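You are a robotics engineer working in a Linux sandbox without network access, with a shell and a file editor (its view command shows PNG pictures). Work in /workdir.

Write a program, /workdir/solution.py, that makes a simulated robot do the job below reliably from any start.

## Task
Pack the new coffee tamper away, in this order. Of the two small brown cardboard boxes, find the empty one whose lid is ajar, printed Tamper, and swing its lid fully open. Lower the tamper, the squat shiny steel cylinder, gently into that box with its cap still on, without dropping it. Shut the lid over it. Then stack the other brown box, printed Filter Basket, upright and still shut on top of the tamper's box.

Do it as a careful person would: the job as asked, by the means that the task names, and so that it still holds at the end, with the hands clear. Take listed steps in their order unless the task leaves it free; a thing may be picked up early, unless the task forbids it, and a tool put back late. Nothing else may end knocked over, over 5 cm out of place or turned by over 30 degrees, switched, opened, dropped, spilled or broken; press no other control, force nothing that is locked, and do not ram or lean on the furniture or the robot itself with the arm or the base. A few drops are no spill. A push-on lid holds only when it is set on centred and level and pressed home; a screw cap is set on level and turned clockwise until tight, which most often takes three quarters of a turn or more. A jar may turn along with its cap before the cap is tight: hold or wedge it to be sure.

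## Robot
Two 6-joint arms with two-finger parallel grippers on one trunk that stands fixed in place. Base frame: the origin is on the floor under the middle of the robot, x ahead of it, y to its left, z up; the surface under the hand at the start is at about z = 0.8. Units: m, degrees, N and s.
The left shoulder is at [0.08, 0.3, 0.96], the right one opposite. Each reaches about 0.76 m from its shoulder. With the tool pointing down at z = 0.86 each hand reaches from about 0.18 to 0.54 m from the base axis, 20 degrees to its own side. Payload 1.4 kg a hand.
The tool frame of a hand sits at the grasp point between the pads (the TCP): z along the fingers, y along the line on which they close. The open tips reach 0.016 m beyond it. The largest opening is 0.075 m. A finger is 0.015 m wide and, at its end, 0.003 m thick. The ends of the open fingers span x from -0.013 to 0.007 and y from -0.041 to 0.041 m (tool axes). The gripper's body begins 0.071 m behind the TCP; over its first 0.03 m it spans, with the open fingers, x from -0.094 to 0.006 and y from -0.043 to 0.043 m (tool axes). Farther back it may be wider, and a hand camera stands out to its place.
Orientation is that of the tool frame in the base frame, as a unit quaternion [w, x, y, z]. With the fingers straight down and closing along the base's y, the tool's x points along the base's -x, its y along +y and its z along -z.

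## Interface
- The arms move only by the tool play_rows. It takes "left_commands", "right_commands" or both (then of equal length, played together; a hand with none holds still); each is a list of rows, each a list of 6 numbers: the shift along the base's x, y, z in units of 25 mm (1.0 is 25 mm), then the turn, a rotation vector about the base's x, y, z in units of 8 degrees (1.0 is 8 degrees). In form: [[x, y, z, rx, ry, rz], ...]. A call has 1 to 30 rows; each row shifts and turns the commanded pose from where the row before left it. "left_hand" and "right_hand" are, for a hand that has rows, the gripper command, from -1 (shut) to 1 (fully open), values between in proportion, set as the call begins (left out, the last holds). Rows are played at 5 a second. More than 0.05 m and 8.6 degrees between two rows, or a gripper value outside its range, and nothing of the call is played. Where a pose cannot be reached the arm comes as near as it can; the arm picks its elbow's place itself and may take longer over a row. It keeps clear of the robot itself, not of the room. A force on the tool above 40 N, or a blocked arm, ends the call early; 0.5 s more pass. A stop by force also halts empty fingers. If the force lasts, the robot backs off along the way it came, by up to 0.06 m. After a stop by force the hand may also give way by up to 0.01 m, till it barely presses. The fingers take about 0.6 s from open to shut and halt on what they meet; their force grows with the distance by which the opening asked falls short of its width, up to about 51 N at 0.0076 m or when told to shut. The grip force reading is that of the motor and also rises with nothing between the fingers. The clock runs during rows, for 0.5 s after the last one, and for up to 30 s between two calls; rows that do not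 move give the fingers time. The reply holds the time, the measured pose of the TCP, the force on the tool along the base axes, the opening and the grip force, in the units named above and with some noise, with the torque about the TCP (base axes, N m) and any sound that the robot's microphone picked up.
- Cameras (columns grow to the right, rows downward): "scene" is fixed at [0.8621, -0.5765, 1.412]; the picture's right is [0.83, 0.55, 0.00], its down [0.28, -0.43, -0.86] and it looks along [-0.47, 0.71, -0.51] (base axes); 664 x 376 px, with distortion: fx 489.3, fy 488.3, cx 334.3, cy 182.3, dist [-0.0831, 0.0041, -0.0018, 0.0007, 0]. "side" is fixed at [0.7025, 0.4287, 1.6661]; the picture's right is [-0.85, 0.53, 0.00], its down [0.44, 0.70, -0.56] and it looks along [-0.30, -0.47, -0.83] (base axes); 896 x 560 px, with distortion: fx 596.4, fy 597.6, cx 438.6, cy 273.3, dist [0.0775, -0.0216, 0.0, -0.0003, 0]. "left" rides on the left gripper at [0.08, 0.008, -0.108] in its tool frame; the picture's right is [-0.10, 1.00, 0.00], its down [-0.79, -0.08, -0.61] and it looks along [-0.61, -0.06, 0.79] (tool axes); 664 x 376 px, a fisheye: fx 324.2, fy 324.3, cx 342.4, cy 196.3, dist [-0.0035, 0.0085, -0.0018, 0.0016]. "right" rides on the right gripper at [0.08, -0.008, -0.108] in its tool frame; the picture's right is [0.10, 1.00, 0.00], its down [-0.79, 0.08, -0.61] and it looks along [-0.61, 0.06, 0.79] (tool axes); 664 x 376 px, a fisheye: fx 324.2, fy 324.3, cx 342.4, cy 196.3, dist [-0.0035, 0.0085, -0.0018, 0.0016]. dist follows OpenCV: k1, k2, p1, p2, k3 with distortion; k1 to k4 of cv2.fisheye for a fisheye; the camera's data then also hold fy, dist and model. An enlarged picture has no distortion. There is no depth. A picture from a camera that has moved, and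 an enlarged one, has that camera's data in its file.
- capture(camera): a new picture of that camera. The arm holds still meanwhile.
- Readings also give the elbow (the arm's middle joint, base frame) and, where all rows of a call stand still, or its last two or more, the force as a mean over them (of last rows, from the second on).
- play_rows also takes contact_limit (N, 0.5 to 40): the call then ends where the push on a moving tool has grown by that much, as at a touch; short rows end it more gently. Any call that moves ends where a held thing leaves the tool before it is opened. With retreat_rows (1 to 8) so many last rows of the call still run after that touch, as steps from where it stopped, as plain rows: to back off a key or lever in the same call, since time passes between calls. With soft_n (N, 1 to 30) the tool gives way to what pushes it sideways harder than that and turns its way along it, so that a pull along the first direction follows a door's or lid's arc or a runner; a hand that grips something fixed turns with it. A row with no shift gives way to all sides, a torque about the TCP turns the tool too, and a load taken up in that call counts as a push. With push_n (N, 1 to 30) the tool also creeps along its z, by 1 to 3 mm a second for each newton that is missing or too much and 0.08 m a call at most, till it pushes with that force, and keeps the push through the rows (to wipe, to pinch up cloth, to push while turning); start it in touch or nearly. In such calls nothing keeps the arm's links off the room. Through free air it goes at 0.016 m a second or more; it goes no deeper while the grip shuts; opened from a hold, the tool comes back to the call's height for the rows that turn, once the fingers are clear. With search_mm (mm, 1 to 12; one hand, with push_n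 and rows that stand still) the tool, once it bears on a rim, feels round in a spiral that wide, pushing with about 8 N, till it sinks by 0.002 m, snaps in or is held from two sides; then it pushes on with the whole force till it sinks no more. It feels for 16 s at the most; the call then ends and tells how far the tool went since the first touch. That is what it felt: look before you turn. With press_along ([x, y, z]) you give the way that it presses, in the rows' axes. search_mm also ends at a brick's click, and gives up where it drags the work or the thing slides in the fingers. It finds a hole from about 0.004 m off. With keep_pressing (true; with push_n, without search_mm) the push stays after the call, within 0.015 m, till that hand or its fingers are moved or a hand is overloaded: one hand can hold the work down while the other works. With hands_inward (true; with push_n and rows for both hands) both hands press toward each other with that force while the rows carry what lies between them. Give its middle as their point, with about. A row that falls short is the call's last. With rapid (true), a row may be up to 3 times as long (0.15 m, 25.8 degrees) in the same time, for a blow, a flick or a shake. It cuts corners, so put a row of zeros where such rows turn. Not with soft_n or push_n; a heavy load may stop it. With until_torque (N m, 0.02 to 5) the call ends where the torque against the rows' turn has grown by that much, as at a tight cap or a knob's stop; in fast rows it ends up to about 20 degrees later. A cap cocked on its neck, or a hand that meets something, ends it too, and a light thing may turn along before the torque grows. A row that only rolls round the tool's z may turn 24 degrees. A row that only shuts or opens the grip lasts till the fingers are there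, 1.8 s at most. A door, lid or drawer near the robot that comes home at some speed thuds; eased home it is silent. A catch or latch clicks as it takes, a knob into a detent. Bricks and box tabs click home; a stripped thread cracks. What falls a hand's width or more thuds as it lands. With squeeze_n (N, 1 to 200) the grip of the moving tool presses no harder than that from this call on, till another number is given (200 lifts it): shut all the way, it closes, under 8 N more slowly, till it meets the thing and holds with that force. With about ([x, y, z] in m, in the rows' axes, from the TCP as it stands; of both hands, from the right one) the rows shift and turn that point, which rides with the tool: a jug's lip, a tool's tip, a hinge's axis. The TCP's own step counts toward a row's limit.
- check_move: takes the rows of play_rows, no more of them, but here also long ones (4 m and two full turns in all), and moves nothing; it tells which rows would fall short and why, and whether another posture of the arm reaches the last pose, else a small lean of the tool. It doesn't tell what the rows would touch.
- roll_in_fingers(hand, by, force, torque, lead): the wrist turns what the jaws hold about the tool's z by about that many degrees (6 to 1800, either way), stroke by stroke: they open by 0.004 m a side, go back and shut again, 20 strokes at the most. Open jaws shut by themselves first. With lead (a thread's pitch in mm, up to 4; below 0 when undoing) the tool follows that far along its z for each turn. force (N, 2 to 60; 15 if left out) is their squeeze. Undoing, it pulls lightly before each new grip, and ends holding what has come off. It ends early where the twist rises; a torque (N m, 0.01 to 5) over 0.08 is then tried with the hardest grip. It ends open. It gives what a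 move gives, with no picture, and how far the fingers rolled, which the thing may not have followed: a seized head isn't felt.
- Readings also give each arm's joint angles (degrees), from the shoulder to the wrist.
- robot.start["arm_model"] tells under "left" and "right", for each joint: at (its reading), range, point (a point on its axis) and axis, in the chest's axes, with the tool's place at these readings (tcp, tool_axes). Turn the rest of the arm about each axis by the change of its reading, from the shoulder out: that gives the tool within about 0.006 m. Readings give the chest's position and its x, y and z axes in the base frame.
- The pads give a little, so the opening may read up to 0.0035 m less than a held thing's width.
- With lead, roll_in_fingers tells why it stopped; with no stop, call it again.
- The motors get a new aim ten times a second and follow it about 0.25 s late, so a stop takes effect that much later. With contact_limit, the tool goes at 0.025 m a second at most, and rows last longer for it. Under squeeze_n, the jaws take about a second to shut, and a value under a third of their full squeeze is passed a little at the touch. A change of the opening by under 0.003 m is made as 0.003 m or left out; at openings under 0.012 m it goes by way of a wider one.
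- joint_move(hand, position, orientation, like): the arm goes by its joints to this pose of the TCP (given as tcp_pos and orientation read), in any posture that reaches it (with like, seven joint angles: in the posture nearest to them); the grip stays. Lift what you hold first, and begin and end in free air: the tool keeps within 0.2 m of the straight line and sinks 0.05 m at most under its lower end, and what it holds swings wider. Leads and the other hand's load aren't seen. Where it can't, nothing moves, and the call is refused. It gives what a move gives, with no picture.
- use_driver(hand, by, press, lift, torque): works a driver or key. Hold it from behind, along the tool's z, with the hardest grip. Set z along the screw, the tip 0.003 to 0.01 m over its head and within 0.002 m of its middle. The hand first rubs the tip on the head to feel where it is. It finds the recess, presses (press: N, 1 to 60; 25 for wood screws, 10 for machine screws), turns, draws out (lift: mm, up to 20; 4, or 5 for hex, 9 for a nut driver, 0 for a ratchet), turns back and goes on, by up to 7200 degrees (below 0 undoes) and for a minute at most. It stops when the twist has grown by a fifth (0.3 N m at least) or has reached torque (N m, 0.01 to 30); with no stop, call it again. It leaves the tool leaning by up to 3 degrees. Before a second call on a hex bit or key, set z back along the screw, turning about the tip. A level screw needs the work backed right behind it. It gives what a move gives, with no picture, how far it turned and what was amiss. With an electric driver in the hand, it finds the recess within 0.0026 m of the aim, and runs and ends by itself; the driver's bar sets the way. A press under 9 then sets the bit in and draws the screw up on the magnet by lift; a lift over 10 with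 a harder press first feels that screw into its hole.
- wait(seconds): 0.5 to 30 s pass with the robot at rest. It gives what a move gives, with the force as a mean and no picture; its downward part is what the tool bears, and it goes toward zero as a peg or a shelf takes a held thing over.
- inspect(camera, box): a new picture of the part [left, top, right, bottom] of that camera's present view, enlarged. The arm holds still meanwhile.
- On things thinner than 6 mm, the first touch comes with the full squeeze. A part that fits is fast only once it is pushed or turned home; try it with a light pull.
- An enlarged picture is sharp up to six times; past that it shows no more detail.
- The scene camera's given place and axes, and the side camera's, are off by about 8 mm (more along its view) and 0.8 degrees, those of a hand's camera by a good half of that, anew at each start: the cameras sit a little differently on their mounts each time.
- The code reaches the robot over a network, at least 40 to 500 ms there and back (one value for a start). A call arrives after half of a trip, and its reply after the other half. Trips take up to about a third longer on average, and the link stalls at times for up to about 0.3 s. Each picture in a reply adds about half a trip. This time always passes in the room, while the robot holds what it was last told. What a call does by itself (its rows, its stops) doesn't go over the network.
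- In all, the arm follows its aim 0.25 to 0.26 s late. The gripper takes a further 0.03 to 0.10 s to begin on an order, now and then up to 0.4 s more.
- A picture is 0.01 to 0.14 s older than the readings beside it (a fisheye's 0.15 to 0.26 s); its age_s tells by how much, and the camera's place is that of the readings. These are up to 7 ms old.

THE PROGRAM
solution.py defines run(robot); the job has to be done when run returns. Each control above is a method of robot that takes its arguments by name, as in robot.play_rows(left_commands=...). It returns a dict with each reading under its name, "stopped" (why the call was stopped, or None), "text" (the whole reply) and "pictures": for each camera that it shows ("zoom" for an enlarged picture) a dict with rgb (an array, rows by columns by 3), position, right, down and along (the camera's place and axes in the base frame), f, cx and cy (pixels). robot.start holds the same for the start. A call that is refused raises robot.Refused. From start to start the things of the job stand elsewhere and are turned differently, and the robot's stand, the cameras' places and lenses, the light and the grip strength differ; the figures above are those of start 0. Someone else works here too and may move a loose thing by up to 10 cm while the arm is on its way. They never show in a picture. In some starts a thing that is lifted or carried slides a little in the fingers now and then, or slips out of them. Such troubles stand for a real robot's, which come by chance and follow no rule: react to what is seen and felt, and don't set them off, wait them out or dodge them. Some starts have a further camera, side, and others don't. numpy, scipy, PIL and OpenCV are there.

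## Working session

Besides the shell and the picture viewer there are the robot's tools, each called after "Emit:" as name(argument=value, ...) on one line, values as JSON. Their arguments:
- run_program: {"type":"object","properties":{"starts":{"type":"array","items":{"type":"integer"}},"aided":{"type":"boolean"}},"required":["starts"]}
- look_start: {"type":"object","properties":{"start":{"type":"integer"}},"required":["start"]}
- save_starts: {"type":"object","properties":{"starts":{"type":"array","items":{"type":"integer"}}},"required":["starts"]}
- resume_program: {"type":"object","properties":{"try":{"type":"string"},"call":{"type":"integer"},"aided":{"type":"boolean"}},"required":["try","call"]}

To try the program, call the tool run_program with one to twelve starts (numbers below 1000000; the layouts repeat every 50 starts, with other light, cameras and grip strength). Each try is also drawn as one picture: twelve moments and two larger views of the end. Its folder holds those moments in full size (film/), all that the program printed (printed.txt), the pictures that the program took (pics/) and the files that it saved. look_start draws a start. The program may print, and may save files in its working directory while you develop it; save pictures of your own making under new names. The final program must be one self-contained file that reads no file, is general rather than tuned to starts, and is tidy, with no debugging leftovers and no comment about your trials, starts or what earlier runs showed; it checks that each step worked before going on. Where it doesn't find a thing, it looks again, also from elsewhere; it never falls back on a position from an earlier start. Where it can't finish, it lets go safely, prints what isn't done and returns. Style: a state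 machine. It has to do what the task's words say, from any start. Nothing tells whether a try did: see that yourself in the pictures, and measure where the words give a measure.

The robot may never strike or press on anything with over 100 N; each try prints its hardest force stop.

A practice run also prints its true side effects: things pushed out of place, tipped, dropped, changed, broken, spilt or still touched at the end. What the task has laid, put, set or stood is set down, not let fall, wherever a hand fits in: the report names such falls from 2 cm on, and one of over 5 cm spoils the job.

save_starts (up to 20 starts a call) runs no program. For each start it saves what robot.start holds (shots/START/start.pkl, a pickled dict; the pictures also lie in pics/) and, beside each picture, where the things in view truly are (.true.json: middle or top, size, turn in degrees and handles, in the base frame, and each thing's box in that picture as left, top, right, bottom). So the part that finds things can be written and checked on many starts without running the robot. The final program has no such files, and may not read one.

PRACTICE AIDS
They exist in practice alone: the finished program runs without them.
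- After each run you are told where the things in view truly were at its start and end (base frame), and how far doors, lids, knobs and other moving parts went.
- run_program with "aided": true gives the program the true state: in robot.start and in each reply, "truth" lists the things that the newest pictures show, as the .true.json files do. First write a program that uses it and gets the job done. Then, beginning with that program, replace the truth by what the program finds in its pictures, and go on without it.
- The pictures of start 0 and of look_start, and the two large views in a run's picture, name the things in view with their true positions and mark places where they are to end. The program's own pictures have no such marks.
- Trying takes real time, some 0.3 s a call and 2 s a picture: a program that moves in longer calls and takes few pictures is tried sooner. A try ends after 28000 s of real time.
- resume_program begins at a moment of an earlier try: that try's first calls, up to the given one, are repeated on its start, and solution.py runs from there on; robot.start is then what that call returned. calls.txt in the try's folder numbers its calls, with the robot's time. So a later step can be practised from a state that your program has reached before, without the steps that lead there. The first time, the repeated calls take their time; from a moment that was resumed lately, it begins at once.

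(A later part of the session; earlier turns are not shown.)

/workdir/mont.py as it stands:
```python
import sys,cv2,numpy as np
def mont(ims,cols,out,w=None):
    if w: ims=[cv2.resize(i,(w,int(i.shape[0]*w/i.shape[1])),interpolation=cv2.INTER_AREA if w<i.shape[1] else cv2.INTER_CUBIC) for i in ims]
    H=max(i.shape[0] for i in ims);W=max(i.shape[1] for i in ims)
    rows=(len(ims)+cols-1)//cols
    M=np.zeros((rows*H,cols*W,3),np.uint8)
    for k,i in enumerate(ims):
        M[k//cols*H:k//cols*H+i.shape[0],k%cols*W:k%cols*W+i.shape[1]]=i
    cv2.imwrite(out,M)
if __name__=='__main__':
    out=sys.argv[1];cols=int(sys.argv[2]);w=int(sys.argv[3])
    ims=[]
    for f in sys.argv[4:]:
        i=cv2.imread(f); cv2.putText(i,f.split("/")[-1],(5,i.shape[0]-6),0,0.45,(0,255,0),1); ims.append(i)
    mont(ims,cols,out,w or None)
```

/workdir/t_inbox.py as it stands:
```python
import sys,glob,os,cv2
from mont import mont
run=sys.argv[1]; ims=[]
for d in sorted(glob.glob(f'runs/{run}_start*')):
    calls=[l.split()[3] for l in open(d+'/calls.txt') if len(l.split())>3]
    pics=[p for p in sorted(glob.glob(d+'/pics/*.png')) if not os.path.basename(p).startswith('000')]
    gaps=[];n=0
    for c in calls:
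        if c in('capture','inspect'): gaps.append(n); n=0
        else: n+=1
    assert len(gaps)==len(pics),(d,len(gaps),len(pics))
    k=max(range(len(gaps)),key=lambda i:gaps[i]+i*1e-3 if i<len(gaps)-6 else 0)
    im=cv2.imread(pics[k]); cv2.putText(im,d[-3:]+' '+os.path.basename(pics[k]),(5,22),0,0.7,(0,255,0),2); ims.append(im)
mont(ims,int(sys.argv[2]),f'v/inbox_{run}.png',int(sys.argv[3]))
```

View /workdir/v/inbox_040.png

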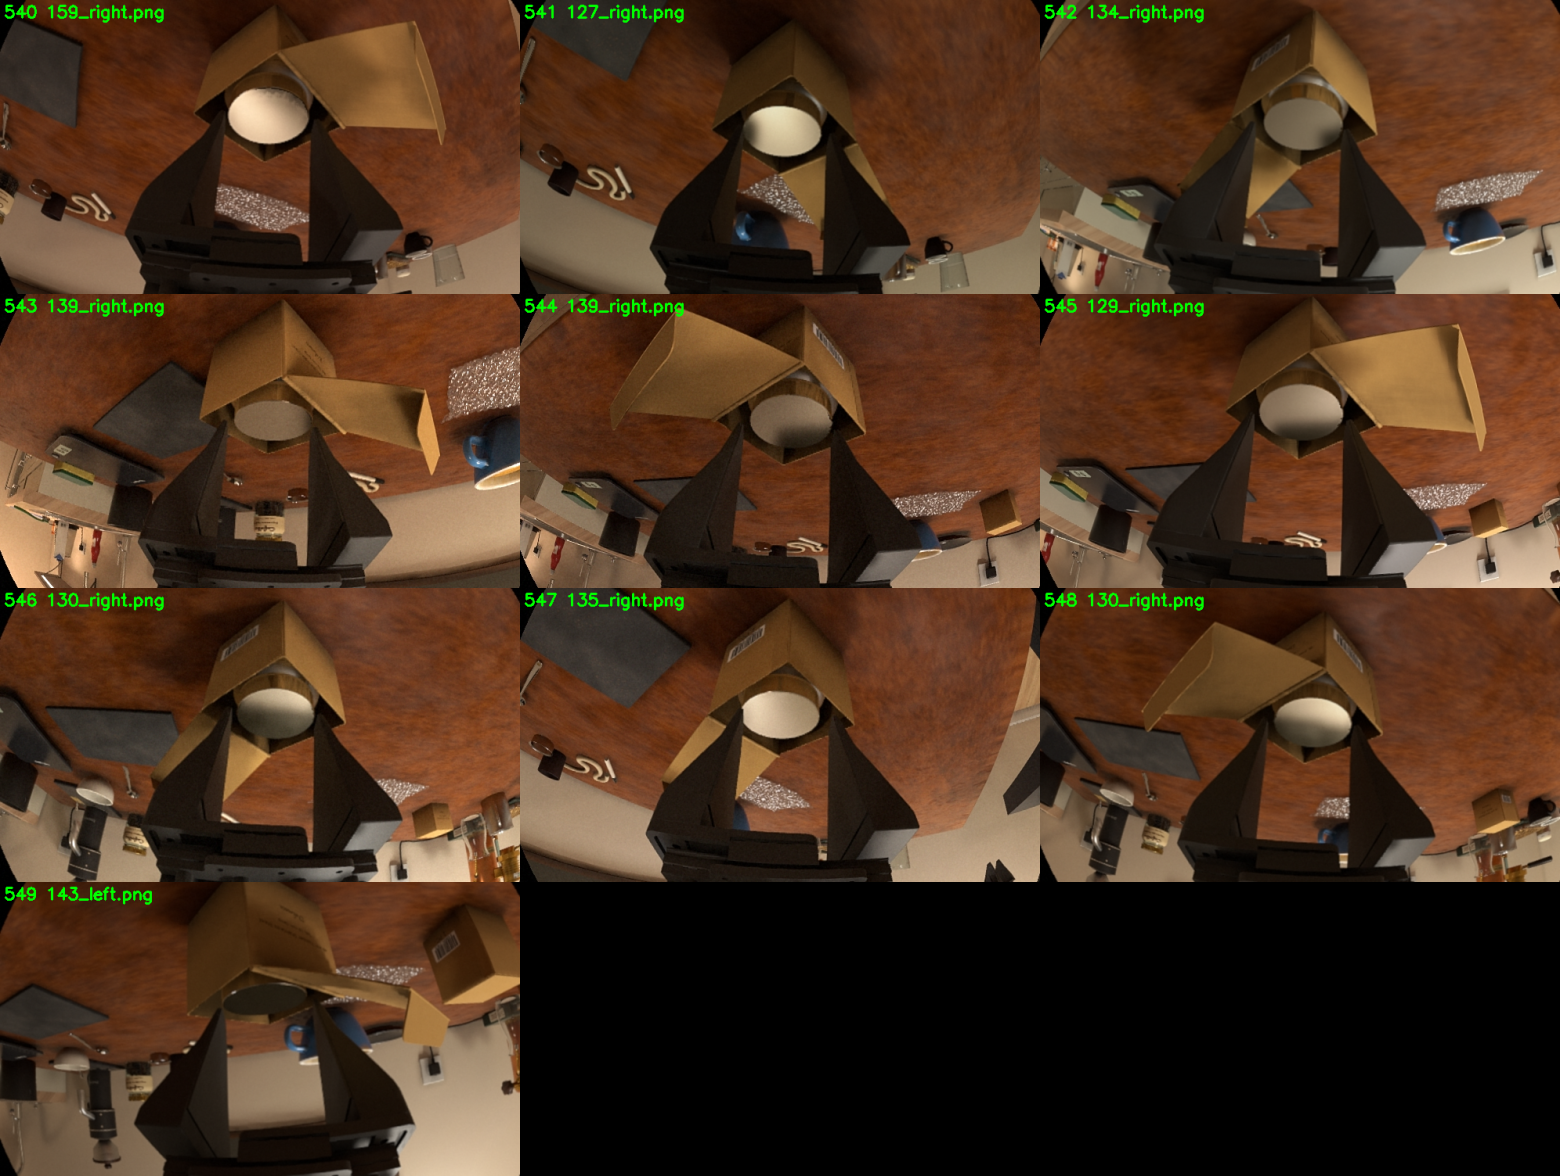

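Emit:
run_program(starts=[600,601,602,603,604,605,606,607,608,609,610,611], aided=false)

```text
start 600: the program ran to its end; ended at 277 s after 162 calls; force stops 0; side effects: none; picture: runs/041_start600/film.png
truly, at the start (base frame, m): tamper box lid middle [0.422, -0.026, 0.894], turned to 44.3 degrees (shut 0.0, open 150.0); coffee tamper middle [0.651, 0.008, 0.845], turned -70.0 degrees; tamper box middle [0.417, -0.029, 0.834], turned 122.0 degrees; basket box middle [0.696, 0.19, 0.832], turned -74.0 degrees; tamping mat middle [0.56, -0.38, 0.803], turned -86.0 degrees; espresso cup middle [0.525, 0.46, 0.828], turned 180.0 degrees; espresso cup middle [0.54, 0.55, 0.828], turned 110.0 degrees; milk pitcher middle [0.651, 0.435, 0.847], turned 60.0 degrees; basket box lid middle [0.7, 0.191, 0.864], turned to -0.0 degrees (shut 0.0, open 150.0); kitchen scale middle [0.58, -0.61, 0.809], turned -90.0 degrees; teaspoon middle [0.715, -0.41, 0.807], turned -10.0 degrees; bubble wrap middle [0.644, 0.031, 0.803], its own corners [[0.595, 0.128, 0.809], [0.597, -0.067, 0.809], [0.703, -0.07, 0.803], [0.695, 0.129, 0.803]], 100% lying open; kitchen scale tare button middle [0.494, -0.665, 0.819], slid to -0.0 (shut 0.0, open 0.002); tamper cap middle [0.651, 0.008, 0.818], turned -70.0 degrees; sugar bowl middle [0.74, -0.495, 0.82], turned -90.0 degrees; brew lever middle [0.597, 0.67, 1.048], turned to -0.0 degrees (shut 0.0, open 62.0)
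truly, at the end (base frame, m): tamper box lid middle [0.419, -0.031, 0.868], turned to -0.0 degrees (shut 0.0, open 150.0); tamper box middle [0.422, -0.028, 0.834], turned 122.0 degrees; basket box middle [0.422, -0.027, 0.901], turned -149.0 degrees; espresso cup middle [0.525, 0.46, 0.828], turned 180.0 degrees; espresso cup middle [0.54, 0.55, 0.828], turned 110.0 degrees; tamping mat middle [0.56, -0.38, 0.803], turned -86.0 degrees; kitchen scale tare button middle [0.494, -0.665, 0.819], slid to -0.0 (shut 0.0, open 0.002); kitchen scale middle [0.58, -0.61, 0.809], turned -90.0 degrees; basket box lid middle [0.425, -0.031, 0.934], turned to -0.0 degrees (shut 0.0, open 150.0); brew lever middle [0.597, 0.67, 1.048], turned to -0.0 degrees (shut 0.0, open 62.0); milk pitcher middle [0.651, 0.435, 0.847], turned 60.0 degrees
truly, parts that move: tamper box lid turns from 0 (shut) to 150 (open) degrees: 44.3 at the start, -0 to 150 on the way, -0 at the end; basket box lid turns from 0 (shut) to 150 (open) degrees: -0 at the start, -0 to -0 on the way, -0 at the end; kitchen scale tare button slides from 0 (shut) to 2 (open) mm: -0 at the start, -0 to -0 on the way, -0 at the end; brew lever turns from 0 (shut) to 62 (open) degrees: -0 at the start, -0 to -0 on the way, -0 at the end; steam wand turns from 0 (shut) to 55 (open) degrees: -0 at the start, -0 to -0 on the way, -0 at the end
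The tamper is packed, its box is shut, and the basket box stands on it.

start 601: the program ran to its end; ended at 350 s after 201 calls; force stops 0; side effects: none; picture: runs/041_start601/film.png
truly, at the start (base frame, m): tamper box lid middle [0.613, -0.25, 0.894], turned to 44.3 degrees (shut 0.0, open 150.0); coffee tamper middle [0.701, -0.042, 0.845], turned -70.0 degrees; tamper box middle [0.609, -0.247, 0.834], turned 52.0 degrees; basket box middle [0.758, 0.247, 0.832], turned -28.0 degrees; espresso cup middle [0.575, 0.41, 0.828], turned 180.0 degrees; tamping mat middle [0.61, -0.43, 0.803], turned -86.0 degrees; espresso cup middle [0.59, 0.5, 0.828], turned 110.0 degrees; milk pitcher middle [0.701, 0.385, 0.847], turned 60.0 degrees; basket box lid middle [0.76, 0.251, 0.864], turned to -0.0 degrees (shut 0.0, open 150.0); tamper cap middle [0.701, -0.042, 0.818], turned -70.0 degrees; bubble wrap middle [0.694, -0.019, 0.803], its own corners [[0.645, 0.078, 0.809], [0.647, -0.117, 0.809], [0.753, -0.12, 0.803], [0.745, 0.079, 0.803]], 100% lying open; teaspoon middle [0.765, -0.46, 0.807], turned -10.0 degrees; kitchen scale middle [0.63, -0.66, 0.809], turned -90.0 degrees; brew lever middle [0.647, 0.62, 1.048], turned to -0.0 degrees (shut 0.0, open 62.0); kitchen scale tare button middle [0.544, -0.715, 0.819], slid to -0.0 (shut 0.0, open 0.002)
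truly, at the end (base frame, m): tamper box lid middle [0.607, -0.247, 0.868], turned to -0.0 degrees (shut 0.0, open 150.0); tamper box middle [0.61, -0.249, 0.834], turned 52.0 degrees; basket box middle [0.608, -0.251, 0.901], turned -128.0 degrees; espresso cup middle [0.575, 0.41, 0.828], turned 180.0 degrees; espresso cup middle [0.59, 0.5, 0.828], turned 110.0 degrees; basket box lid middle [0.612, -0.254, 0.934], turned to -0.0 degrees (shut 0.0, open 150.0); tamping mat middle [0.61, -0.43, 0.803], turned -86.0 degrees
truly, parts that move: tamper box lid turns from 0 (shut) to 150 (open) degrees: 44.3 at the start, -0 to 150 on the way, -0 at the end; basket box lid turns from 0 (shut) to 150 (open) degrees: -0 at the start, -0 to -0 on the way, -0 at the end; brew lever turns from 0 (shut) to 62 (open) degrees: -0 at the start, -0 to -0 on the way, -0 at the end; kitchen scale tare button slides from 0 (shut) to 2 (open) mm: -0 at the start, -0 to -0 on the way, -0 at the end; steam wand turns from 0 (shut) to 55 (open) degrees: -0 at the start, -0 to -0 on the way, -0 at the end; steam knob turns from 0 (shut) to 120 (open) degrees: 0 at the start, 0 to 0 on the way, 0 at the end
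The tamper is packed, its box is shut, and the basket box stands on it.

start 602: the program ran to its end; ended at 299 s after 169 calls; force stops 0; side effects: none; picture: runs/041_start602/film.png
truly, at the start (base frame, m): tamper box lid middle [0.586, 0.02, 0.894], turned to 44.3 degrees (shut 0.0, open 150.0); coffee tamper middle [0.751, 0.058, 0.845], turned -70.0 degrees; tamper box middle [0.591, 0.022, 0.834], turned -73.0 degrees; basket box middle [0.623, 0.322, 0.832], turned -137.0 degrees; basket box lid middle [0.626, 0.319, 0.864], turned to -0.0 degrees (shut 0.0, open 150.0); tamping mat middle [0.66, -0.33, 0.803], turned -86.0 degrees; espresso cup middle [0.625, 0.51, 0.828], turned 180.0 degrees; kitchen scale tare button middle [0.594, -0.615, 0.819], slid to -0.0 (shut 0.0, open 0.002); espresso cup middle [0.64, 0.6, 0.828], turned 110.0 degrees; kitchen scale middle [0.68, -0.56, 0.809], turned -90.0 degrees; milk pitcher middle [0.751, 0.485, 0.847], turned 60.0 degrees; bubble wrap middle [0.744, 0.081, 0.803], its own corners [[0.695, 0.178, 0.809], [0.697, -0.017, 0.809], [0.803, -0.02, 0.803], [0.795, 0.179, 0.803]], 100% lying open; tamper cap middle [0.751, 0.058, 0.818], turned -70.0 degrees
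truly, at the end (base frame, m): tamper box lid middle [0.597, 0.024, 0.868], turned to -0.0 degrees (shut 0.0, open 150.0); tamper box middle [0.593, 0.022, 0.834], turned -74.0 degrees; basket box middle [0.597, 0.023, 0.901], turned -164.0 degrees; right table drawer middle [0.524, -0.4, 0.707], slid to 0.0 (shut 0.0, open 0.28); espresso cup middle [0.625, 0.51, 0.828], turned 180.0 degrees; kitchen scale tare button middle [0.594, -0.615, 0.819], slid to -0.0 (shut 0.0, open 0.002)
truly, parts that move: tamper box lid turns from 0 (shut) to 150 (open) degrees: 44.3 at the start, -0 to 150 on the way, -0 at the end; basket box lid turns from 0 (shut) to 150 (open) degrees: -0 at the start, -0 to 0.1 on the way, -0 at the end; kitchen scale tare button slides from 0 (shut) to 2 (open) mm: -0 at the start, -0 to -0 on the way, -0 at the end; brew lever turns from 0 (shut) to 62 (open) degrees: -0 at the start, -0 to -0 on the way, -0 at the end; steam wand turns from 0 (shut) to 55 (open) degrees: -0 at the start, -0 to -0 on the way, -0 at the end; right table drawer slides from 0 (shut) to 280 (open) mm: 0 at the start, 0 to 0 on the way, 0 at the end
The tamper is packed, its box is shut, and the basket box stands on it.

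start 603: the program ran to its end; ended at 313 s after 164 calls; force stops 0; side effects: none; picture: runs/041_start603/film.png
truly, at the start (base frame, m): tamper box lid middle [0.419, -0.153, 0.894], turned to 44.3 degrees (shut 0.0, open 150.0); coffee tamper middle [0.701, -0.092, 0.845], turned -70.0 degrees; tamper box middle [0.424, -0.152, 0.834], turned -76.0 degrees; basket box middle [0.722, 0.17, 0.832], turned 170.0 degrees; espresso cup middle [0.575, 0.36, 0.828], turned 180.0 degrees; espresso cup middle [0.59, 0.45, 0.828], turned 110.0 degrees; tamping mat middle [0.61, -0.48, 0.803], turned -86.0 degrees; milk pitcher middle [0.701, 0.335, 0.847], turned 60.0 degrees; basket box lid middle [0.721, 0.166, 0.864], turned to -0.0 degrees (shut 0.0, open 150.0); tamper cap middle [0.701, -0.092, 0.818], turned -70.0 degrees; bubble wrap middle [0.694, -0.069, 0.803], its own corners [[0.645, 0.028, 0.809], [0.647, -0.167, 0.809], [0.753, -0.17, 0.803], [0.745, 0.029, 0.803]], 100% lying open; brew lever middle [0.647, 0.57, 1.048], turned to -0.0 degrees (shut 0.0, open 62.0); teaspoon middle [0.765, -0.51, 0.807], turned -10.0 degrees
truly, at the end (base frame, m): tamper box lid middle [0.43, -0.151, 0.868], turned to -0.0 degrees (shut 0.0, open 150.0); tamper box middle [0.425, -0.152, 0.834], turned -75.0 degrees; basket box middle [0.426, -0.156, 0.901], turned 103.0 degrees; basket box lid middle [0.422, -0.157, 0.934], turned to -0.0 degrees (shut 0.0, open 150.0); espresso cup middle [0.575, 0.36, 0.828], turned 180.0 degrees; espresso cup middle [0.59, 0.45, 0.828], turned 110.0 degrees; tamping mat middle [0.61, -0.48, 0.803], turned -86.0 degrees; brew lever middle [0.647, 0.57, 1.048], turned to -0.0 degrees (shut 0.0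, open 62.0)
truly, parts that move: tamper box lid turns from 0 (shut) to 150 (open) degrees: 44.3 at the start, -0 to 150 on the way, -0 at the end; basket box lid turns from 0 (shut) to 150 (open) degrees: -0 at the start, -0 to -0 on the way, -0 at the end; brew lever turns from 0 (shut) to 62 (open) degrees: -0 at the start, -0 to -0 on the way, -0 at the end; steam wand turns from 0 (shut) to 55 (open) degrees: -0 at the start, -0 to -0 on the way, -0 at the end; steam knob turns from 0 (shut) to 120 (open) degrees: 0 at the start, 0 to 0 on the way, 0 at the end
The tamper is packed, its box is shut, and the basket box stands on it.

start 604: the program ran to its end; ended at 277 s after 162 calls; force stops 0; side effects: none; picture: runs/041_start604/film.png
truly, at the start (base frame, m): tamper box lid middle [0.38, -0.163, 0.894], turned to 44.3 degrees (shut 0.0, open 150.0); coffee tamper middle [0.701, -0.042, 0.845], turned -70.0 degrees; tamper box middle [0.377, -0.159, 0.834], turned 39.0 degrees; basket box middle [0.5, 0.165, 0.832], turned 15.0 degrees; basket box lid middle [0.499, 0.169, 0.864], turned to -0.0 degrees (shut 0.0, open 150.0); espresso cup middle [0.575, 0.41, 0.828], turned 180.0 degrees; tamping mat middle [0.61, -0.43, 0.803], turned -86.0 degrees; espresso cup middle [0.59, 0.5, 0.828], turned 110.0 degrees; milk pitcher middle [0.701, 0.385, 0.847], turned 60.0 degrees; tamper cap middle [0.701, -0.042, 0.818], turned -70.0 degrees; bubble wrap middle [0.694, -0.019, 0.803], its own corners [[0.645, 0.078, 0.809], [0.647, -0.117, 0.809], [0.753, -0.12, 0.803], [0.745, 0.079, 0.803]], 100% lying open; teaspoon middle [0.765, -0.46, 0.807], turned -10.0 degrees; brew lever middle [0.647, 0.62, 1.048], turned to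 -0.0 degrees (shut 0.0, open 62.0); kitchen scale middle [0.63, -0.66, 0.809], turned -90.0 degrees; kitchen scale tare button middle [0.544, -0.715, 0.819], slid to -0.0 (shut 0.0, open 0.002)
truly, at the end (base frame, m): tamper box lid middle [0.377, -0.158, 0.868], turned to -0.0 degrees (shut 0.0, open 150.0); coffee tamper middle [0.381, -0.163, 0.842], turned -107.0 degrees; tamper box middle [0.38, -0.161, 0.834], turned 40.0 degrees; basket box middle [0.383, -0.163, 0.901], turned 42.0 degrees; basket box lid middle [0.38, -0.16, 0.934], turned to -0.0 degrees (shut 0.0, open 150.0); tamper cap middle [0.381, -0.163, 0.815], turned -107.0 degrees; espresso cup middle [0.575, 0.41, 0.828], turned 180.0 degrees; espresso cup middle [0.59, 0.5, 0.828], turned 110.0 degrees; tamping mat middle [0.61, -0.43, 0.803], turned -86.0 degrees
truly, parts that move: tamper box lid turns from 0 (shut) to 150 (open) degrees: 44.3 at the start, -0 to 150 on the way, -0 at the end; basket box lid turns from 0 (shut) to 150 (open) degrees: -0 at the start, -0 to 0.1 on the way, -0 at the end; brew lever turns from 0 (shut) to 62 (open) degrees: -0 at the start, -0 to -0 on the way, -0 at the end; kitchen scale tare button slides from 0 (shut) to 2 (open) mm: -0 at the start, -0 to -0 on the way, -0 at the end
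The tamper is packed, its box is shut, and the basket box stands on it.

start 605: the program ran to its end; ended at 332 s after 165 calls; force stops 0; side effects: none; picture: runs/041_start605/film.png
truly, at the start (base frame, m): tamper box lid middle [0.399, -0.112, 0.894], turned to 44.3 degrees (shut 0.0, open 150.0); coffee tamper middle [0.701, 0.008, 0.845], turned -70.0 degrees; tamper box middle [0.404, -0.114, 0.834], turned -115.0 degrees; basket box middle [0.754, 0.239, 0.832], turned 81.0 degrees; tamping mat middle [0.61, -0.38, 0.803], turned -86.0 degrees; espresso cup middle [0.575, 0.46, 0.828], turned 180.0 degrees; espresso cup middle [0.59, 0.55, 0.828], turned 110.0 degrees; milk pitcher middle [0.701, 0.435, 0.847], turned 60.0 degrees; basket box lid middle [0.75, 0.24, 0.864], turned to -0.0 degrees (shut 0.0, open 150.0); kitchen scale middle [0.63, -0.61, 0.809], turned -90.0 degrees; kitchen scale tare button middle [0.544, -0.665, 0.819], slid to -0.0 (shut 0.0, open 0.002); bubble wrap middle [0.694, 0.031, 0.803], its own corners [[0.645, 0.128, 0.809], [0.647, -0.067, 0.809], [0.753, -0.07, 0.803], [0.745, 0.129, 0.803]], 100% lying open; teaspoon middle [0.765, -0.41, 0.807], turned -10.0 degrees; tamper cap middle [0.701, 0.008, 0.818], turned -70.0 degrees; sugar bowl middle [0.79, -0.495, 0.82], turned -90.0 degrees
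truly, at the end (base frame, m): tamper box lid middle [0.409, -0.115, 0.868], turned to -0.0 degrees (shut 0.0, open 150.0); tamper box middle [0.405, -0.113, 0.834], turned -114.0 degrees; basket box middle [0.41, -0.118, 0.901], turned 64.0 degrees; basket box lid middle [0.406, -0.116, 0.934], turned to -0.0 degrees (shut 0.0, open 150.0); espresso cup middle [0.575, 0.46, 0.828], turned 180.0 degrees; espresso cup middle [0.59, 0.55, 0.828], turned 110.0 degrees; tamping mat middle [0.61, -0.38, 0.803], turned -86.0 degrees
truly, parts that move: tamper box lid turns from 0 (shut) to 150 (open) degrees: 44.3 at the start, -0 to 150 on the way, -0 at the end; basket box lid turns from 0 (shut) to 150 (open) degrees: -0 at the start, -0 to 0.1 on the way, -0 at the end; kitchen scale tare button slides from 0 (shut) to 2 (open) mm: -0 at the start, -0 to -0 on the way, -0 at the end; steam wand turns from 0 (shut) to 55 (open) degrees: -0 at the start, -0 to -0 on the way, -0 at the end; steam knob turns from 0 (shut) to 120 (open) degrees: 0 at the start, 0 to 0 on the way, 0 at the end
The tamper is packed, its box is shut, and the basket box stands on it.

start 606: the program ran to its end; ended at 362 s after 160 calls; force stops 0; side effects: none; picture: runs/041_start606/film.png
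truly, at the start (base frame, m): tamper box lid middle [0.317, -0.12, 0.894], turned to 44.3 degrees (shut 0.0, open 150.0); coffee tamper middle [0.651, 0.058, 0.845], turned -70.0 degrees; tamper box middle [0.317, -0.115, 0.834], turned 2.0 degrees; basket box middle [0.646, 0.243, 0.832], turned -81.0 degrees; tamping mat middle [0.56, -0.33, 0.803], turned -86.0 degrees; espresso cup middle [0.525, 0.51, 0.828], turned 180.0 degrees; basket box lid middle [0.65, 0.244, 0.864], turned to -0.0 degrees (shut 0.0, open 150.0); kitchen scale middle [0.58, -0.56, 0.809], turned -90.0 degrees; milk pitcher middle [0.651, 0.485, 0.847], turned 60.0 degrees; espresso cup middle [0.54, 0.6, 0.828], turned 110.0 degrees; kitchen scale tare button middle [0.494, -0.615, 0.819], slid to -0.0 (shut 0.0, open 0.002); bubble wrap middle [0.644, 0.081, 0.803], its own corners [[0.595, 0.178, 0.809], [0.597, -0.017, 0.809], [0.703, -0.02, 0.803], [0.695, 0.179, 0.803]], 100% lying open; teaspoon middle [0.715, -0.36, 0.807], turned -10.0 degrees; tamper cap middle [0.651, 0.058, 0.818], turned -70.0 degrees; sugar bowl middle [0.74, -0.445, 0.82], turned -90.0 degrees; latte cup middle [0.756, 0.071, 0.839], turned -90.0 degrees
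truly, at the end (base frame, m): tamper box lid middle [0.318, -0.112, 0.868], turned to -0.0 degrees (shut 0.0, open 150.0); tamper box middle [0.318, -0.116, 0.834], turned 1.0 degrees; basket box middle [0.321, -0.11, 0.901], turned 180.0 degrees; basket box lid middle [0.321, -0.114, 0.934], turned to -0.0 degrees (shut 0.0, open 150.0); espresso cup middle [0.525, 0.51, 0.828], turned 180.0 degrees; kitchen scale tare button middle [0.494, -0.615, 0.819], slid to -0.0 (shut 0.0, open 0.002); tamping mat middle [0.56, -0.33, 0.803], turned -86.0 degrees; kitchen scale middle [0.58, -0.56, 0.809], turned -90.0 degrees
truly, parts that move: tamper box lid turns from 0 (shut) to 150 (open) degrees: 44.3 at the start, -0 to 150 on the way, -0 at the end; basket box lid turns from 0 (shut) to 150 (open) degrees: -0 at the start, -0 to -0 on the way, -0 at the end; kitchen scale tare button slides from 0 (shut) to 2 (open) mm: -0 at the start, -0 to -0 on the way, -0 at the end
The tamper is packed, its box is shut, and the basket box stands on it.

start 607: the program ran to its end; ended at 328 s after 168 calls; force stops 0; side effects: none; picture: runs/041_start607/film.png
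truly, at the start (base frame, m): tamper box lid middle [0.374, -0.217, 0.894], turned to 44.3 degrees (shut 0.0, open 150.0); coffee tamper middle [0.651, -0.042, 0.845], turned -70.0 degrees; tamper box middle [0.374, -0.222, 0.834], turned 176.0 degrees; basket box middle [0.707, 0.132, 0.832], turned -33.0 degrees; espresso cup middle [0.525, 0.41, 0.828], turned 180.0 degrees; tamping mat middle [0.56, -0.43, 0.803], turned -86.0 degrees; espresso cup middle [0.54, 0.5, 0.828], turned 110.0 degrees; milk pitcher middle [0.651, 0.385, 0.847], turned 60.0 degrees; basket box lid middle [0.709, 0.136, 0.864], turned to -0.0 degrees (shut 0.0, open 150.0); tamper cap middle [0.651, -0.042, 0.818], turned -70.0 degrees; bubble wrap middle [0.644, -0.019, 0.803], its own corners [[0.595, 0.078, 0.809], [0.597, -0.117, 0.809], [0.703, -0.12, 0.803], [0.695, 0.079, 0.803]], 100% lying open; teaspoon middle [0.715, -0.46, 0.807], turned -10.0 degrees; kitchen scale middle [0.58, -0.66, 0.809], turned -90.0 degrees; brew lever middle [0.597, 0.62, 1.048], turned to -0.0 degrees (shut 0.0, open 62.0); sugar bowl middle [0.74, -0.545, 0.82], turned -90.0 degrees; kitchen scale tare button middle [0.494, -0.715, 0.819], slid to -0.0 (shut 0.0, open 0.002)
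truly, at the end (base frame, m): tamper box lid middle [0.376, -0.224, 0.868], turned to -0.0 degrees (shut 0.0, open 150.0); tamper box middle [0.376, -0.219, 0.834], turned 177.0 degrees; basket box middle [0.376, -0.217, 0.901], turned -95.0 degrees; basket box lid middle [0.38, -0.218, 0.933], turned to -0.0 degrees (shut 0.0, open 150.0); espresso cup middle [0.525, 0.41, 0.828], turned 180.0 degrees; espresso cup middle [0.54, 0.5, 0.828], turned 110.0 degrees; tamping mat middle [0.56, -0.43, 0.803], turned -86.0 degrees; brew lever middle [0.597, 0.62, 1.048], turned to -0.0 degrees (shut 0.0, open 62.0)
truly, parts that move: tamper box lid turns from 0 (shut) to 150 (open) degrees: 44.3 at the start, -0 to 150 on the way, -0 at the end; basket box lid turns from 0 (shut) to 150 (open) degrees: -0 at the start, -0 to 0.1 on the way, -0 at the end; brew lever turns from 0 (shut) to 62 (open) degrees: -0 at the start, -0 to -0 on the way, -0 at the end; kitchen scale tare button slides from 0 (shut) to 2 (open) mm: -0 at the start, -0 to -0 on the way, -0 at the end; steam wand turns from 0 (shut) to 55 (open) degrees: -0 at the start, -0 to -0 on the way, -0 at the end; steam knob turns from 0 (shut) to 120 (open) degrees: 0 at the start, 0 to 0 on the way, 0 at the end
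The tamper is packed, its box is shut, and the basket box stands on it.

start 608: the program ran to its end; ended at 357 s after 191 calls; force stops 0; side effects: none; picture: runs/041_start608/film.png
truly, at the start (base frame, m): tamper box lid middle [0.52, -0.158, 0.894], turned to 44.3 degrees (shut 0.0, open 150.0); coffee tamper middle [0.651, 0.058, 0.845], turned -70.0 degrees; tamper box middle [0.525, -0.157, 0.834], turned -82.0 degrees; basket box middle [0.519, 0.284, 0.832], turned 29.0 degrees; basket box lid middle [0.517, 0.288, 0.864], turned to -0.0 degrees (shut 0.0, open 150.0); tamping mat middle [0.56, -0.33, 0.803], turned -86.0 degrees; espresso cup middle [0.525, 0.51, 0.828], turned 180.0 degrees; kitchen scale middle [0.58, -0.56, 0.809], turned -90.0 degrees; milk pitcher middle [0.651, 0.485, 0.847], turned 60.0 degrees; espresso cup middle [0.54, 0.6, 0.828], turned 110.0 degrees; kitchen scale tare button middle [0.494, -0.615, 0.819], slid to -0.0 (shut 0.0, open 0.002); bubble wrap middle [0.644, 0.081, 0.803], its own corners [[0.595, 0.178, 0.809], [0.597, -0.017, 0.809], [0.703, -0.02, 0.803], [0.695, 0.179, 0.803]], 100% lying open; teaspoon middle [0.715, -0.36, 0.807], turned -10.0 degrees; tamper cap middle [0.651, 0.058, 0.818], turned -70.0 degrees; sugar bowl middle [0.74, -0.445, 0.82], turned -90.0 degrees; latte cup middle [0.756, 0.071, 0.839], turned -90.0 degrees
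truly, at the end (base frame, m): tamper box lid middle [0.53, -0.157, 0.868], turned to -0.0 degrees (shut 0.0, open 150.0); tamper box middle [0.526, -0.158, 0.834], turned -82.0 degrees; basket box middle [0.525, -0.158, 0.901], turned -85.0 degrees; espresso cup middle [0.525, 0.51, 0.828], turned 180.0 degrees; tamping mat middle [0.56, -0.33, 0.803], turned -86.0 degrees; basket box lid middle [0.53, -0.158, 0.934], turned to -0.0 degrees (shut 0.0, open 150.0); kitchen scale middle [0.58, -0.56, 0.809], turned -90.0 degrees
truly, parts that move: tamper box lid turns from 0 (shut) to 150 (open) degrees: 44.3 at the start, -0 to 150 on the way, -0 at the end; basket box lid turns from 0 (shut) to 150 (open) degrees: -0 at the start, -0 to -0 on the way, -0 at the end; kitchen scale tare button slides from 0 (shut) to 2 (open) mm: -0 at the start, -0 to -0 on the way, -0 at the end
The tamper is packed, its box is shut, and the basket box stands on it.

start 609: the program ran to its end; ended at 401 s after 223 calls; force stops 0; side effects: none; picture: runs/041_start609/film.png
truly, at the start (base frame, m): tamper box lid middle [0.508, -0.208, 0.894], turned to 44.3 degrees (shut 0.0, open 150.0); coffee tamper middle [0.701, 0.008, 0.845], turned -70.0 degrees; tamper box middle [0.507, -0.203, 0.834], turned 7.0 degrees; basket box middle [0.705, 0.203, 0.832], turned 16.0 degrees; tamping mat middle [0.61, -0.38, 0.803], turned -86.0 degrees; espresso cup middle [0.575, 0.46, 0.828], turned 180.0 degrees; espresso cup middle [0.59, 0.55, 0.828], turned 110.0 degrees; basket box lid middle [0.704, 0.207, 0.864], turned to -0.0 degrees (shut 0.0, open 150.0); milk pitcher middle [0.701, 0.435, 0.847], turned 60.0 degrees; kitchen scale middle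 [0.63, -0.61, 0.809], turned -90.0 degrees; kitchen scale tare button middle [0.544, -0.665, 0.819], slid to -0.0 (shut 0.0, open 0.002); bubble wrap middle [0.694, 0.031, 0.803], its own corners [[0.645, 0.128, 0.809], [0.647, -0.067, 0.809], [0.753, -0.07, 0.803], [0.745, 0.129, 0.803]], 100% lying open; teaspoon middle [0.765, -0.41, 0.807], turned -10.0 degrees; tamper cap middle [0.701, 0.008, 0.818], turned -70.0 degrees; sugar bowl middle [0.79, -0.495, 0.82], turned -90.0 degrees
truly, at the end (base frame, m): tamper box lid middle [0.506, -0.2, 0.868], turned to -0.0 degrees (shut 0.0, open 150.0); tamper box middle [0.506, -0.205, 0.834], turned 8.0 degrees; basket box middle [0.501, -0.206, 0.901], turned -82.0 degrees; basket box lid middle [0.506, -0.206, 0.934], turned to -0.0 degrees (shut 0.0, open 150.0); espresso cup middle [0.575, 0.46, 0.828], turned 180.0 degrees; espresso cup middle [0.59, 0.55, 0.828], turned 110.0 degrees; tamping mat middle [0.61, -0.38, 0.803], turned -86.0 degrees; kitchen scale tare button middle [0.544, -0.665, 0.819], slid to -0.0 (shut 0.0, open 0.002)
truly, parts that move: tamper box lid turns from 0 (shut) to 150 (open) degrees: 44.3 at the start, -0 to 150 on the way, -0 at the end; basket box lid turns from 0 (shut) to 150 (open) degrees: -0 at the start, -0 to -0 on the way, -0 at the end; kitchen scale tare button slides from 0 (shut) to 2 (open) mm: -0 at the start, -0 to -0 on the way, -0 at the end; steam wand turns from 0 (shut) to 55 (open) degrees: -0 at the start, -0 to -0 on the way, -0 at the end
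The tamper is packed, its box is shut, and the basket box stands on it.

start 610: the program ran to its end; ended at 305 s after 162 calls; force stops 0; side effects: none; picture: runs/041_start610/film.png
truly, at the start (base frame, m): tamper box lid middle [0.451, -0.152, 0.894], turned to 44.3 degrees (shut 0.0, open 150.0); coffee tamper middle [0.701, 0.008, 0.845], turned -70.0 degrees; tamper box middle [0.447, -0.148, 0.834], turned 45.0 degrees; basket box middle [0.561, 0.152, 0.832], turned 119.0 degrees; basket box lid middle [0.557, 0.15, 0.864], turned to -0.0 degrees (shut 0.0, open 150.0); tamping mat middle [0.61, -0.38, 0.803], turned -86.0 degrees; espresso cup middle [0.575, 0.46, 0.828], turned 180.0 degrees; espresso cup middle [0.59, 0.55, 0.828], turned 110.0 degrees; milk pitcher middle [0.701, 0.435, 0.847], turned 60.0 degrees; kitchen scale middle [0.63, -0.61, 0.809], turned -90.0 degrees; kitchen scale tare button middle [0.544, -0.665, 0.819], slid to -0.0 (shut 0.0, open 0.002); bubble wrap middle [0.694, 0.031, 0.803], its own corners [[0.645, 0.128, 0.809], [0.647, -0.067, 0.809], [0.753, -0.07, 0.803], [0.745, 0.129, 0.803]], 100% lying open; teaspoon middle [0.765, -0.41, 0.807], turned -10.0 degrees; tamper cap middle [0.701, 0.008, 0.818], turned -70.0 degrees; sugar bowl middle [0.79, -0.495, 0.82], turned -90.0 degrees
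truly, at the end (base frame, m): tamper box lid middle [0.45, -0.15, 0.868], turned to -0.0 degrees (shut 0.0, open 150.0); tamper box middle [0.453, -0.153, 0.834], turned 46.0 degrees; basket box middle [0.462, -0.15, 0.901], turned 138.0 degrees; basket box lid middle [0.459, -0.153, 0.934], turned to -0.0 degrees (shut 0.0, open 150.0); espresso cup middle [0.575, 0.46, 0.828], turned 180.0 degrees; espresso cup middle [0.59, 0.55, 0.828], turned 110.0 degrees; tamping mat middle [0.61, -0.38, 0.803], turned -86.0 degrees; kitchen scale tare button middle [0.544, -0.665, 0.819], slid to -0.0 (shut 0.0, open 0.002)
truly, parts that move: tamper box lid turns from 0 (shut) to 150 (open) degrees: 44.3 at the start, -0 to 150 on the way, -0 at the end; basket box lid turns from 0 (shut) to 150 (open) degrees: -0 at the start, -0 to -0 on the way, -0 at the end; kitchen scale tare button slides from 0 (shut) to 2 (open) mm: -0 at the start, -0 to -0 on the way, -0 at the end
The tamper is packed, its box is shut, and the basket box stands on it.

start 611: the program ran to its end; ended at 414 s after 208 calls; force stops 0; side effects: none; picture: runs/041_start611/film.png
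truly, at the start (base frame, m): tamper box lid middle [0.55, -0.154, 0.894], turned to 44.3 degrees (shut 0.0, open 150.0); coffee tamper middle [0.701, -0.042, 0.845], turned -70.0 degrees; tamper box middle [0.555, -0.153, 0.834], turned -79.0 degrees; basket box middle [0.764, 0.246, 0.832], turned -47.0 degrees; espresso cup middle [0.575, 0.41, 0.828], turned 180.0 degrees; tamping mat middle [0.61, -0.43, 0.803], turned -86.0 degrees; espresso cup middle [0.59, 0.5, 0.828], turned 110.0 degrees; milk pitcher middle [0.701, 0.385, 0.847], turned 60.0 degrees; basket box lid middle [0.767, 0.249, 0.864], turned to -0.0 degrees (shut 0.0, open 150.0); tamper cap middle [0.701, -0.042, 0.818], turned -70.0 degrees; bubble wrap middle [0.694, -0.019, 0.803], its own corners [[0.645, 0.078, 0.809], [0.647, -0.117, 0.809], [0.753, -0.12, 0.803], [0.745, 0.079, 0.803]], 100% lying open; teaspoon middle [0.765, -0.46, 0.807], turned -10.0 degrees; kitchen scale middle [0.63, -0.66, 0.809], turned -90.0 degrees; brew lever middle [0.647, 0.62, 1.048], turned to -0.0 degrees (shut 0.0, open 62.0); kitchen scale tare button middle [0.544, -0.715, 0.819], slid to -0.0 (shut 0.0, open 0.002)
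truly, at the end (base frame, m): tamper box lid middle [0.56, -0.153, 0.868], turned to -0.0 degrees (shut 0.0, open 150.0); tamper box middle [0.556, -0.154, 0.834], turned -79.0 degrees; basket box middle [0.557, -0.15, 0.901], turned -81.0 degrees; espresso cup middle [0.575, 0.41, 0.828], turned 180.0 degrees; espresso cup middle [0.59, 0.5, 0.828], turned 110.0 degrees; tamping mat middle [0.61, -0.43, 0.803], turned -86.0 degrees; basket box lid middle [0.561, -0.149, 0.934], turned to -0.0 degrees (shut 0.0, open 150.0)
truly, parts that move: tamper box lid turns from 0 (shut) to 150 (open) degrees: 44.3 at the start, -0 to 150 on the way, -0 at the end; basket box lid turns from 0 (shut) to 150 (open) degrees: -0 at the start, -0 to -0 on the way, -0 at the end; brew lever turns from 0 (shut) to 62 (open) degrees: -0 at the start, -0 to -0 on the way, -0 at the end; kitchen scale tare button slides from 0 (shut) to 2 (open) mm: -0 at the start, -0 to -0 on the way, -0 at the end; steam wand turns from 0 (shut) to 55 (open) degrees: -0 at the start, -0 to -0 on the way, -0 at the end; steam knob turns from 0 (shut) to 120 (open) degrees: 0 at the start, 0 to 0 on the way, 0 at the end
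The tamper is packed, its box is shut, and the basket box stands on it.
```

```bash
cd /workdir; python t_inbox.py 041 3 520
```

```text
(no output)
```

View /workdir/v/inbox_041.png

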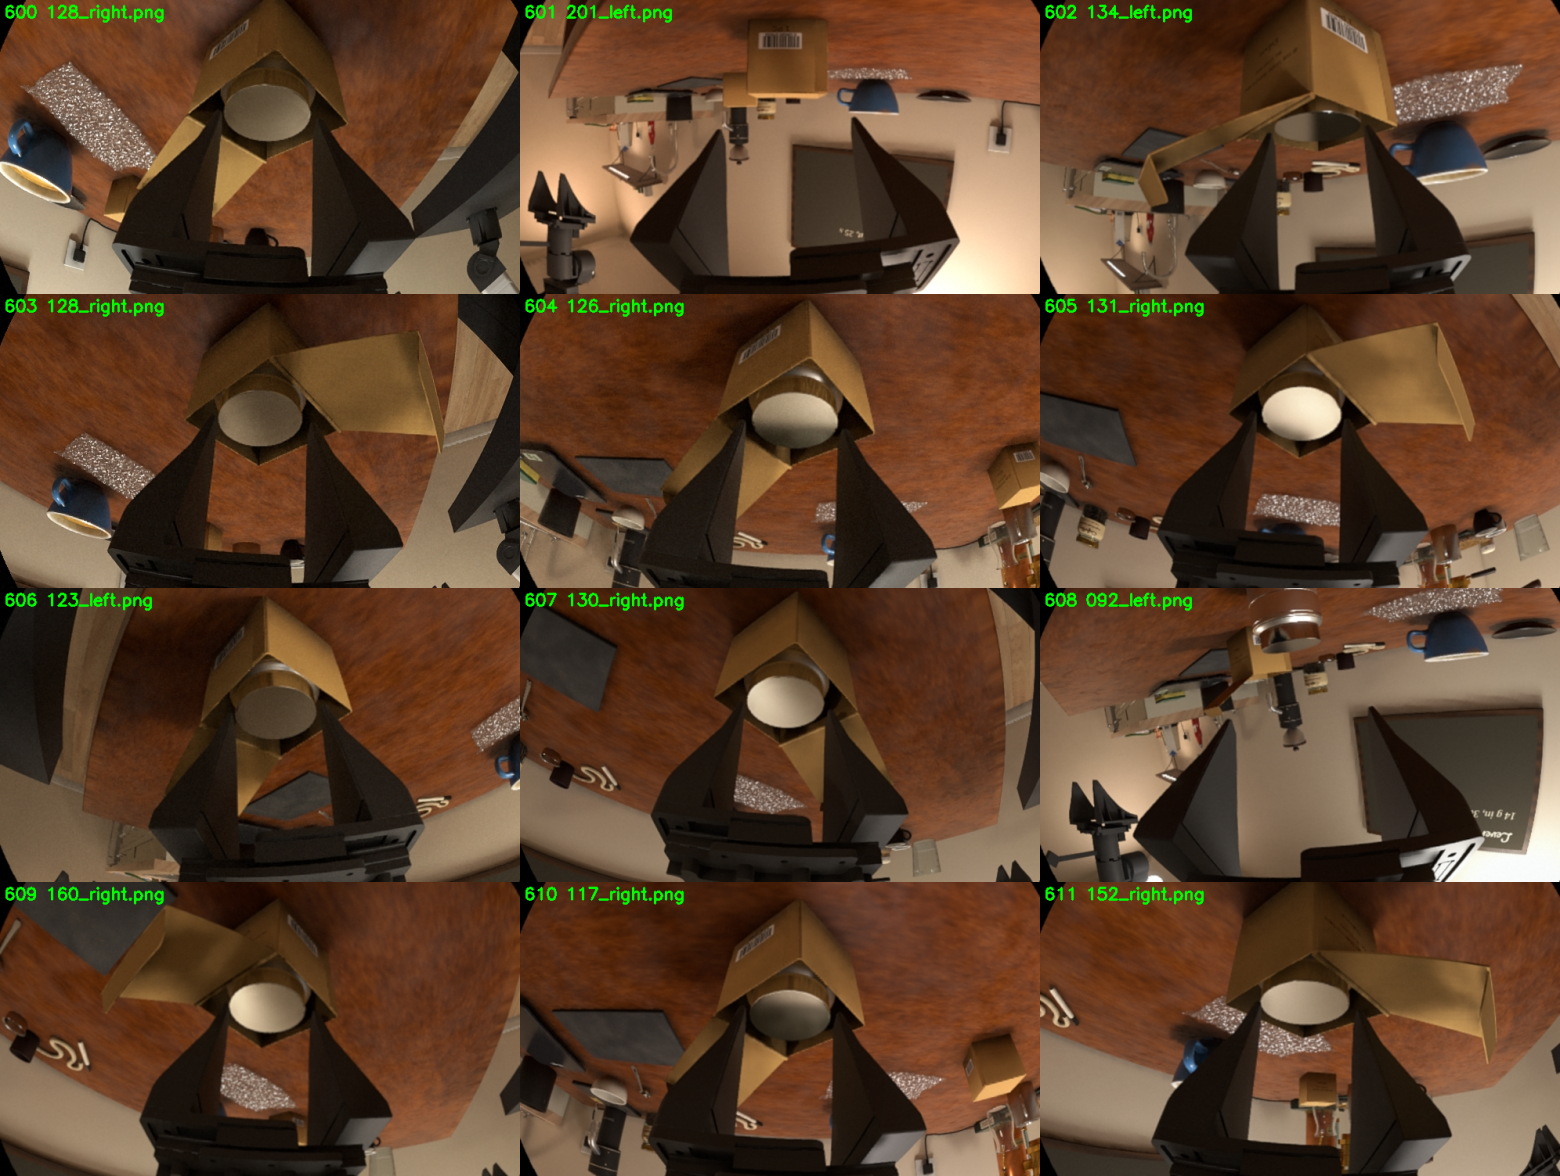

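```bash
cd /workdir; cat > t_inbox2.py <<'E'
import sys,glob,os,cv2
from mont import mont
ims=[]
for d in sys.argv[1:]:
    calls=[l.split()[3] for l in open(d+'/calls.txt') if len(l.split())>3]
    pics=[p for p in sorted(glob.glob(d+'/pics/*.png')) if not os.path.basename(p).startswith('000')]
    gaps=[];n=0
    for c in calls:
        if c in('capture','inspect'): gaps.append(n); n=0
        else: n+=1
    for k in sorted(sorted(range(len(gaps)),key=lambda i:-gaps[i])[:4]):
        im=cv2.imread(pics[k]); cv2.putText(im,d[-3:]+' '+os.path.basename(pics[k]),(5,22),0,0.7,(0,255,0),2); ims.append(im)
mont(ims,4,'v/inbox2.png',390)
E
python t_inbox2.py runs/041_start601 runs/041_start608
```

```text
(no output)
```

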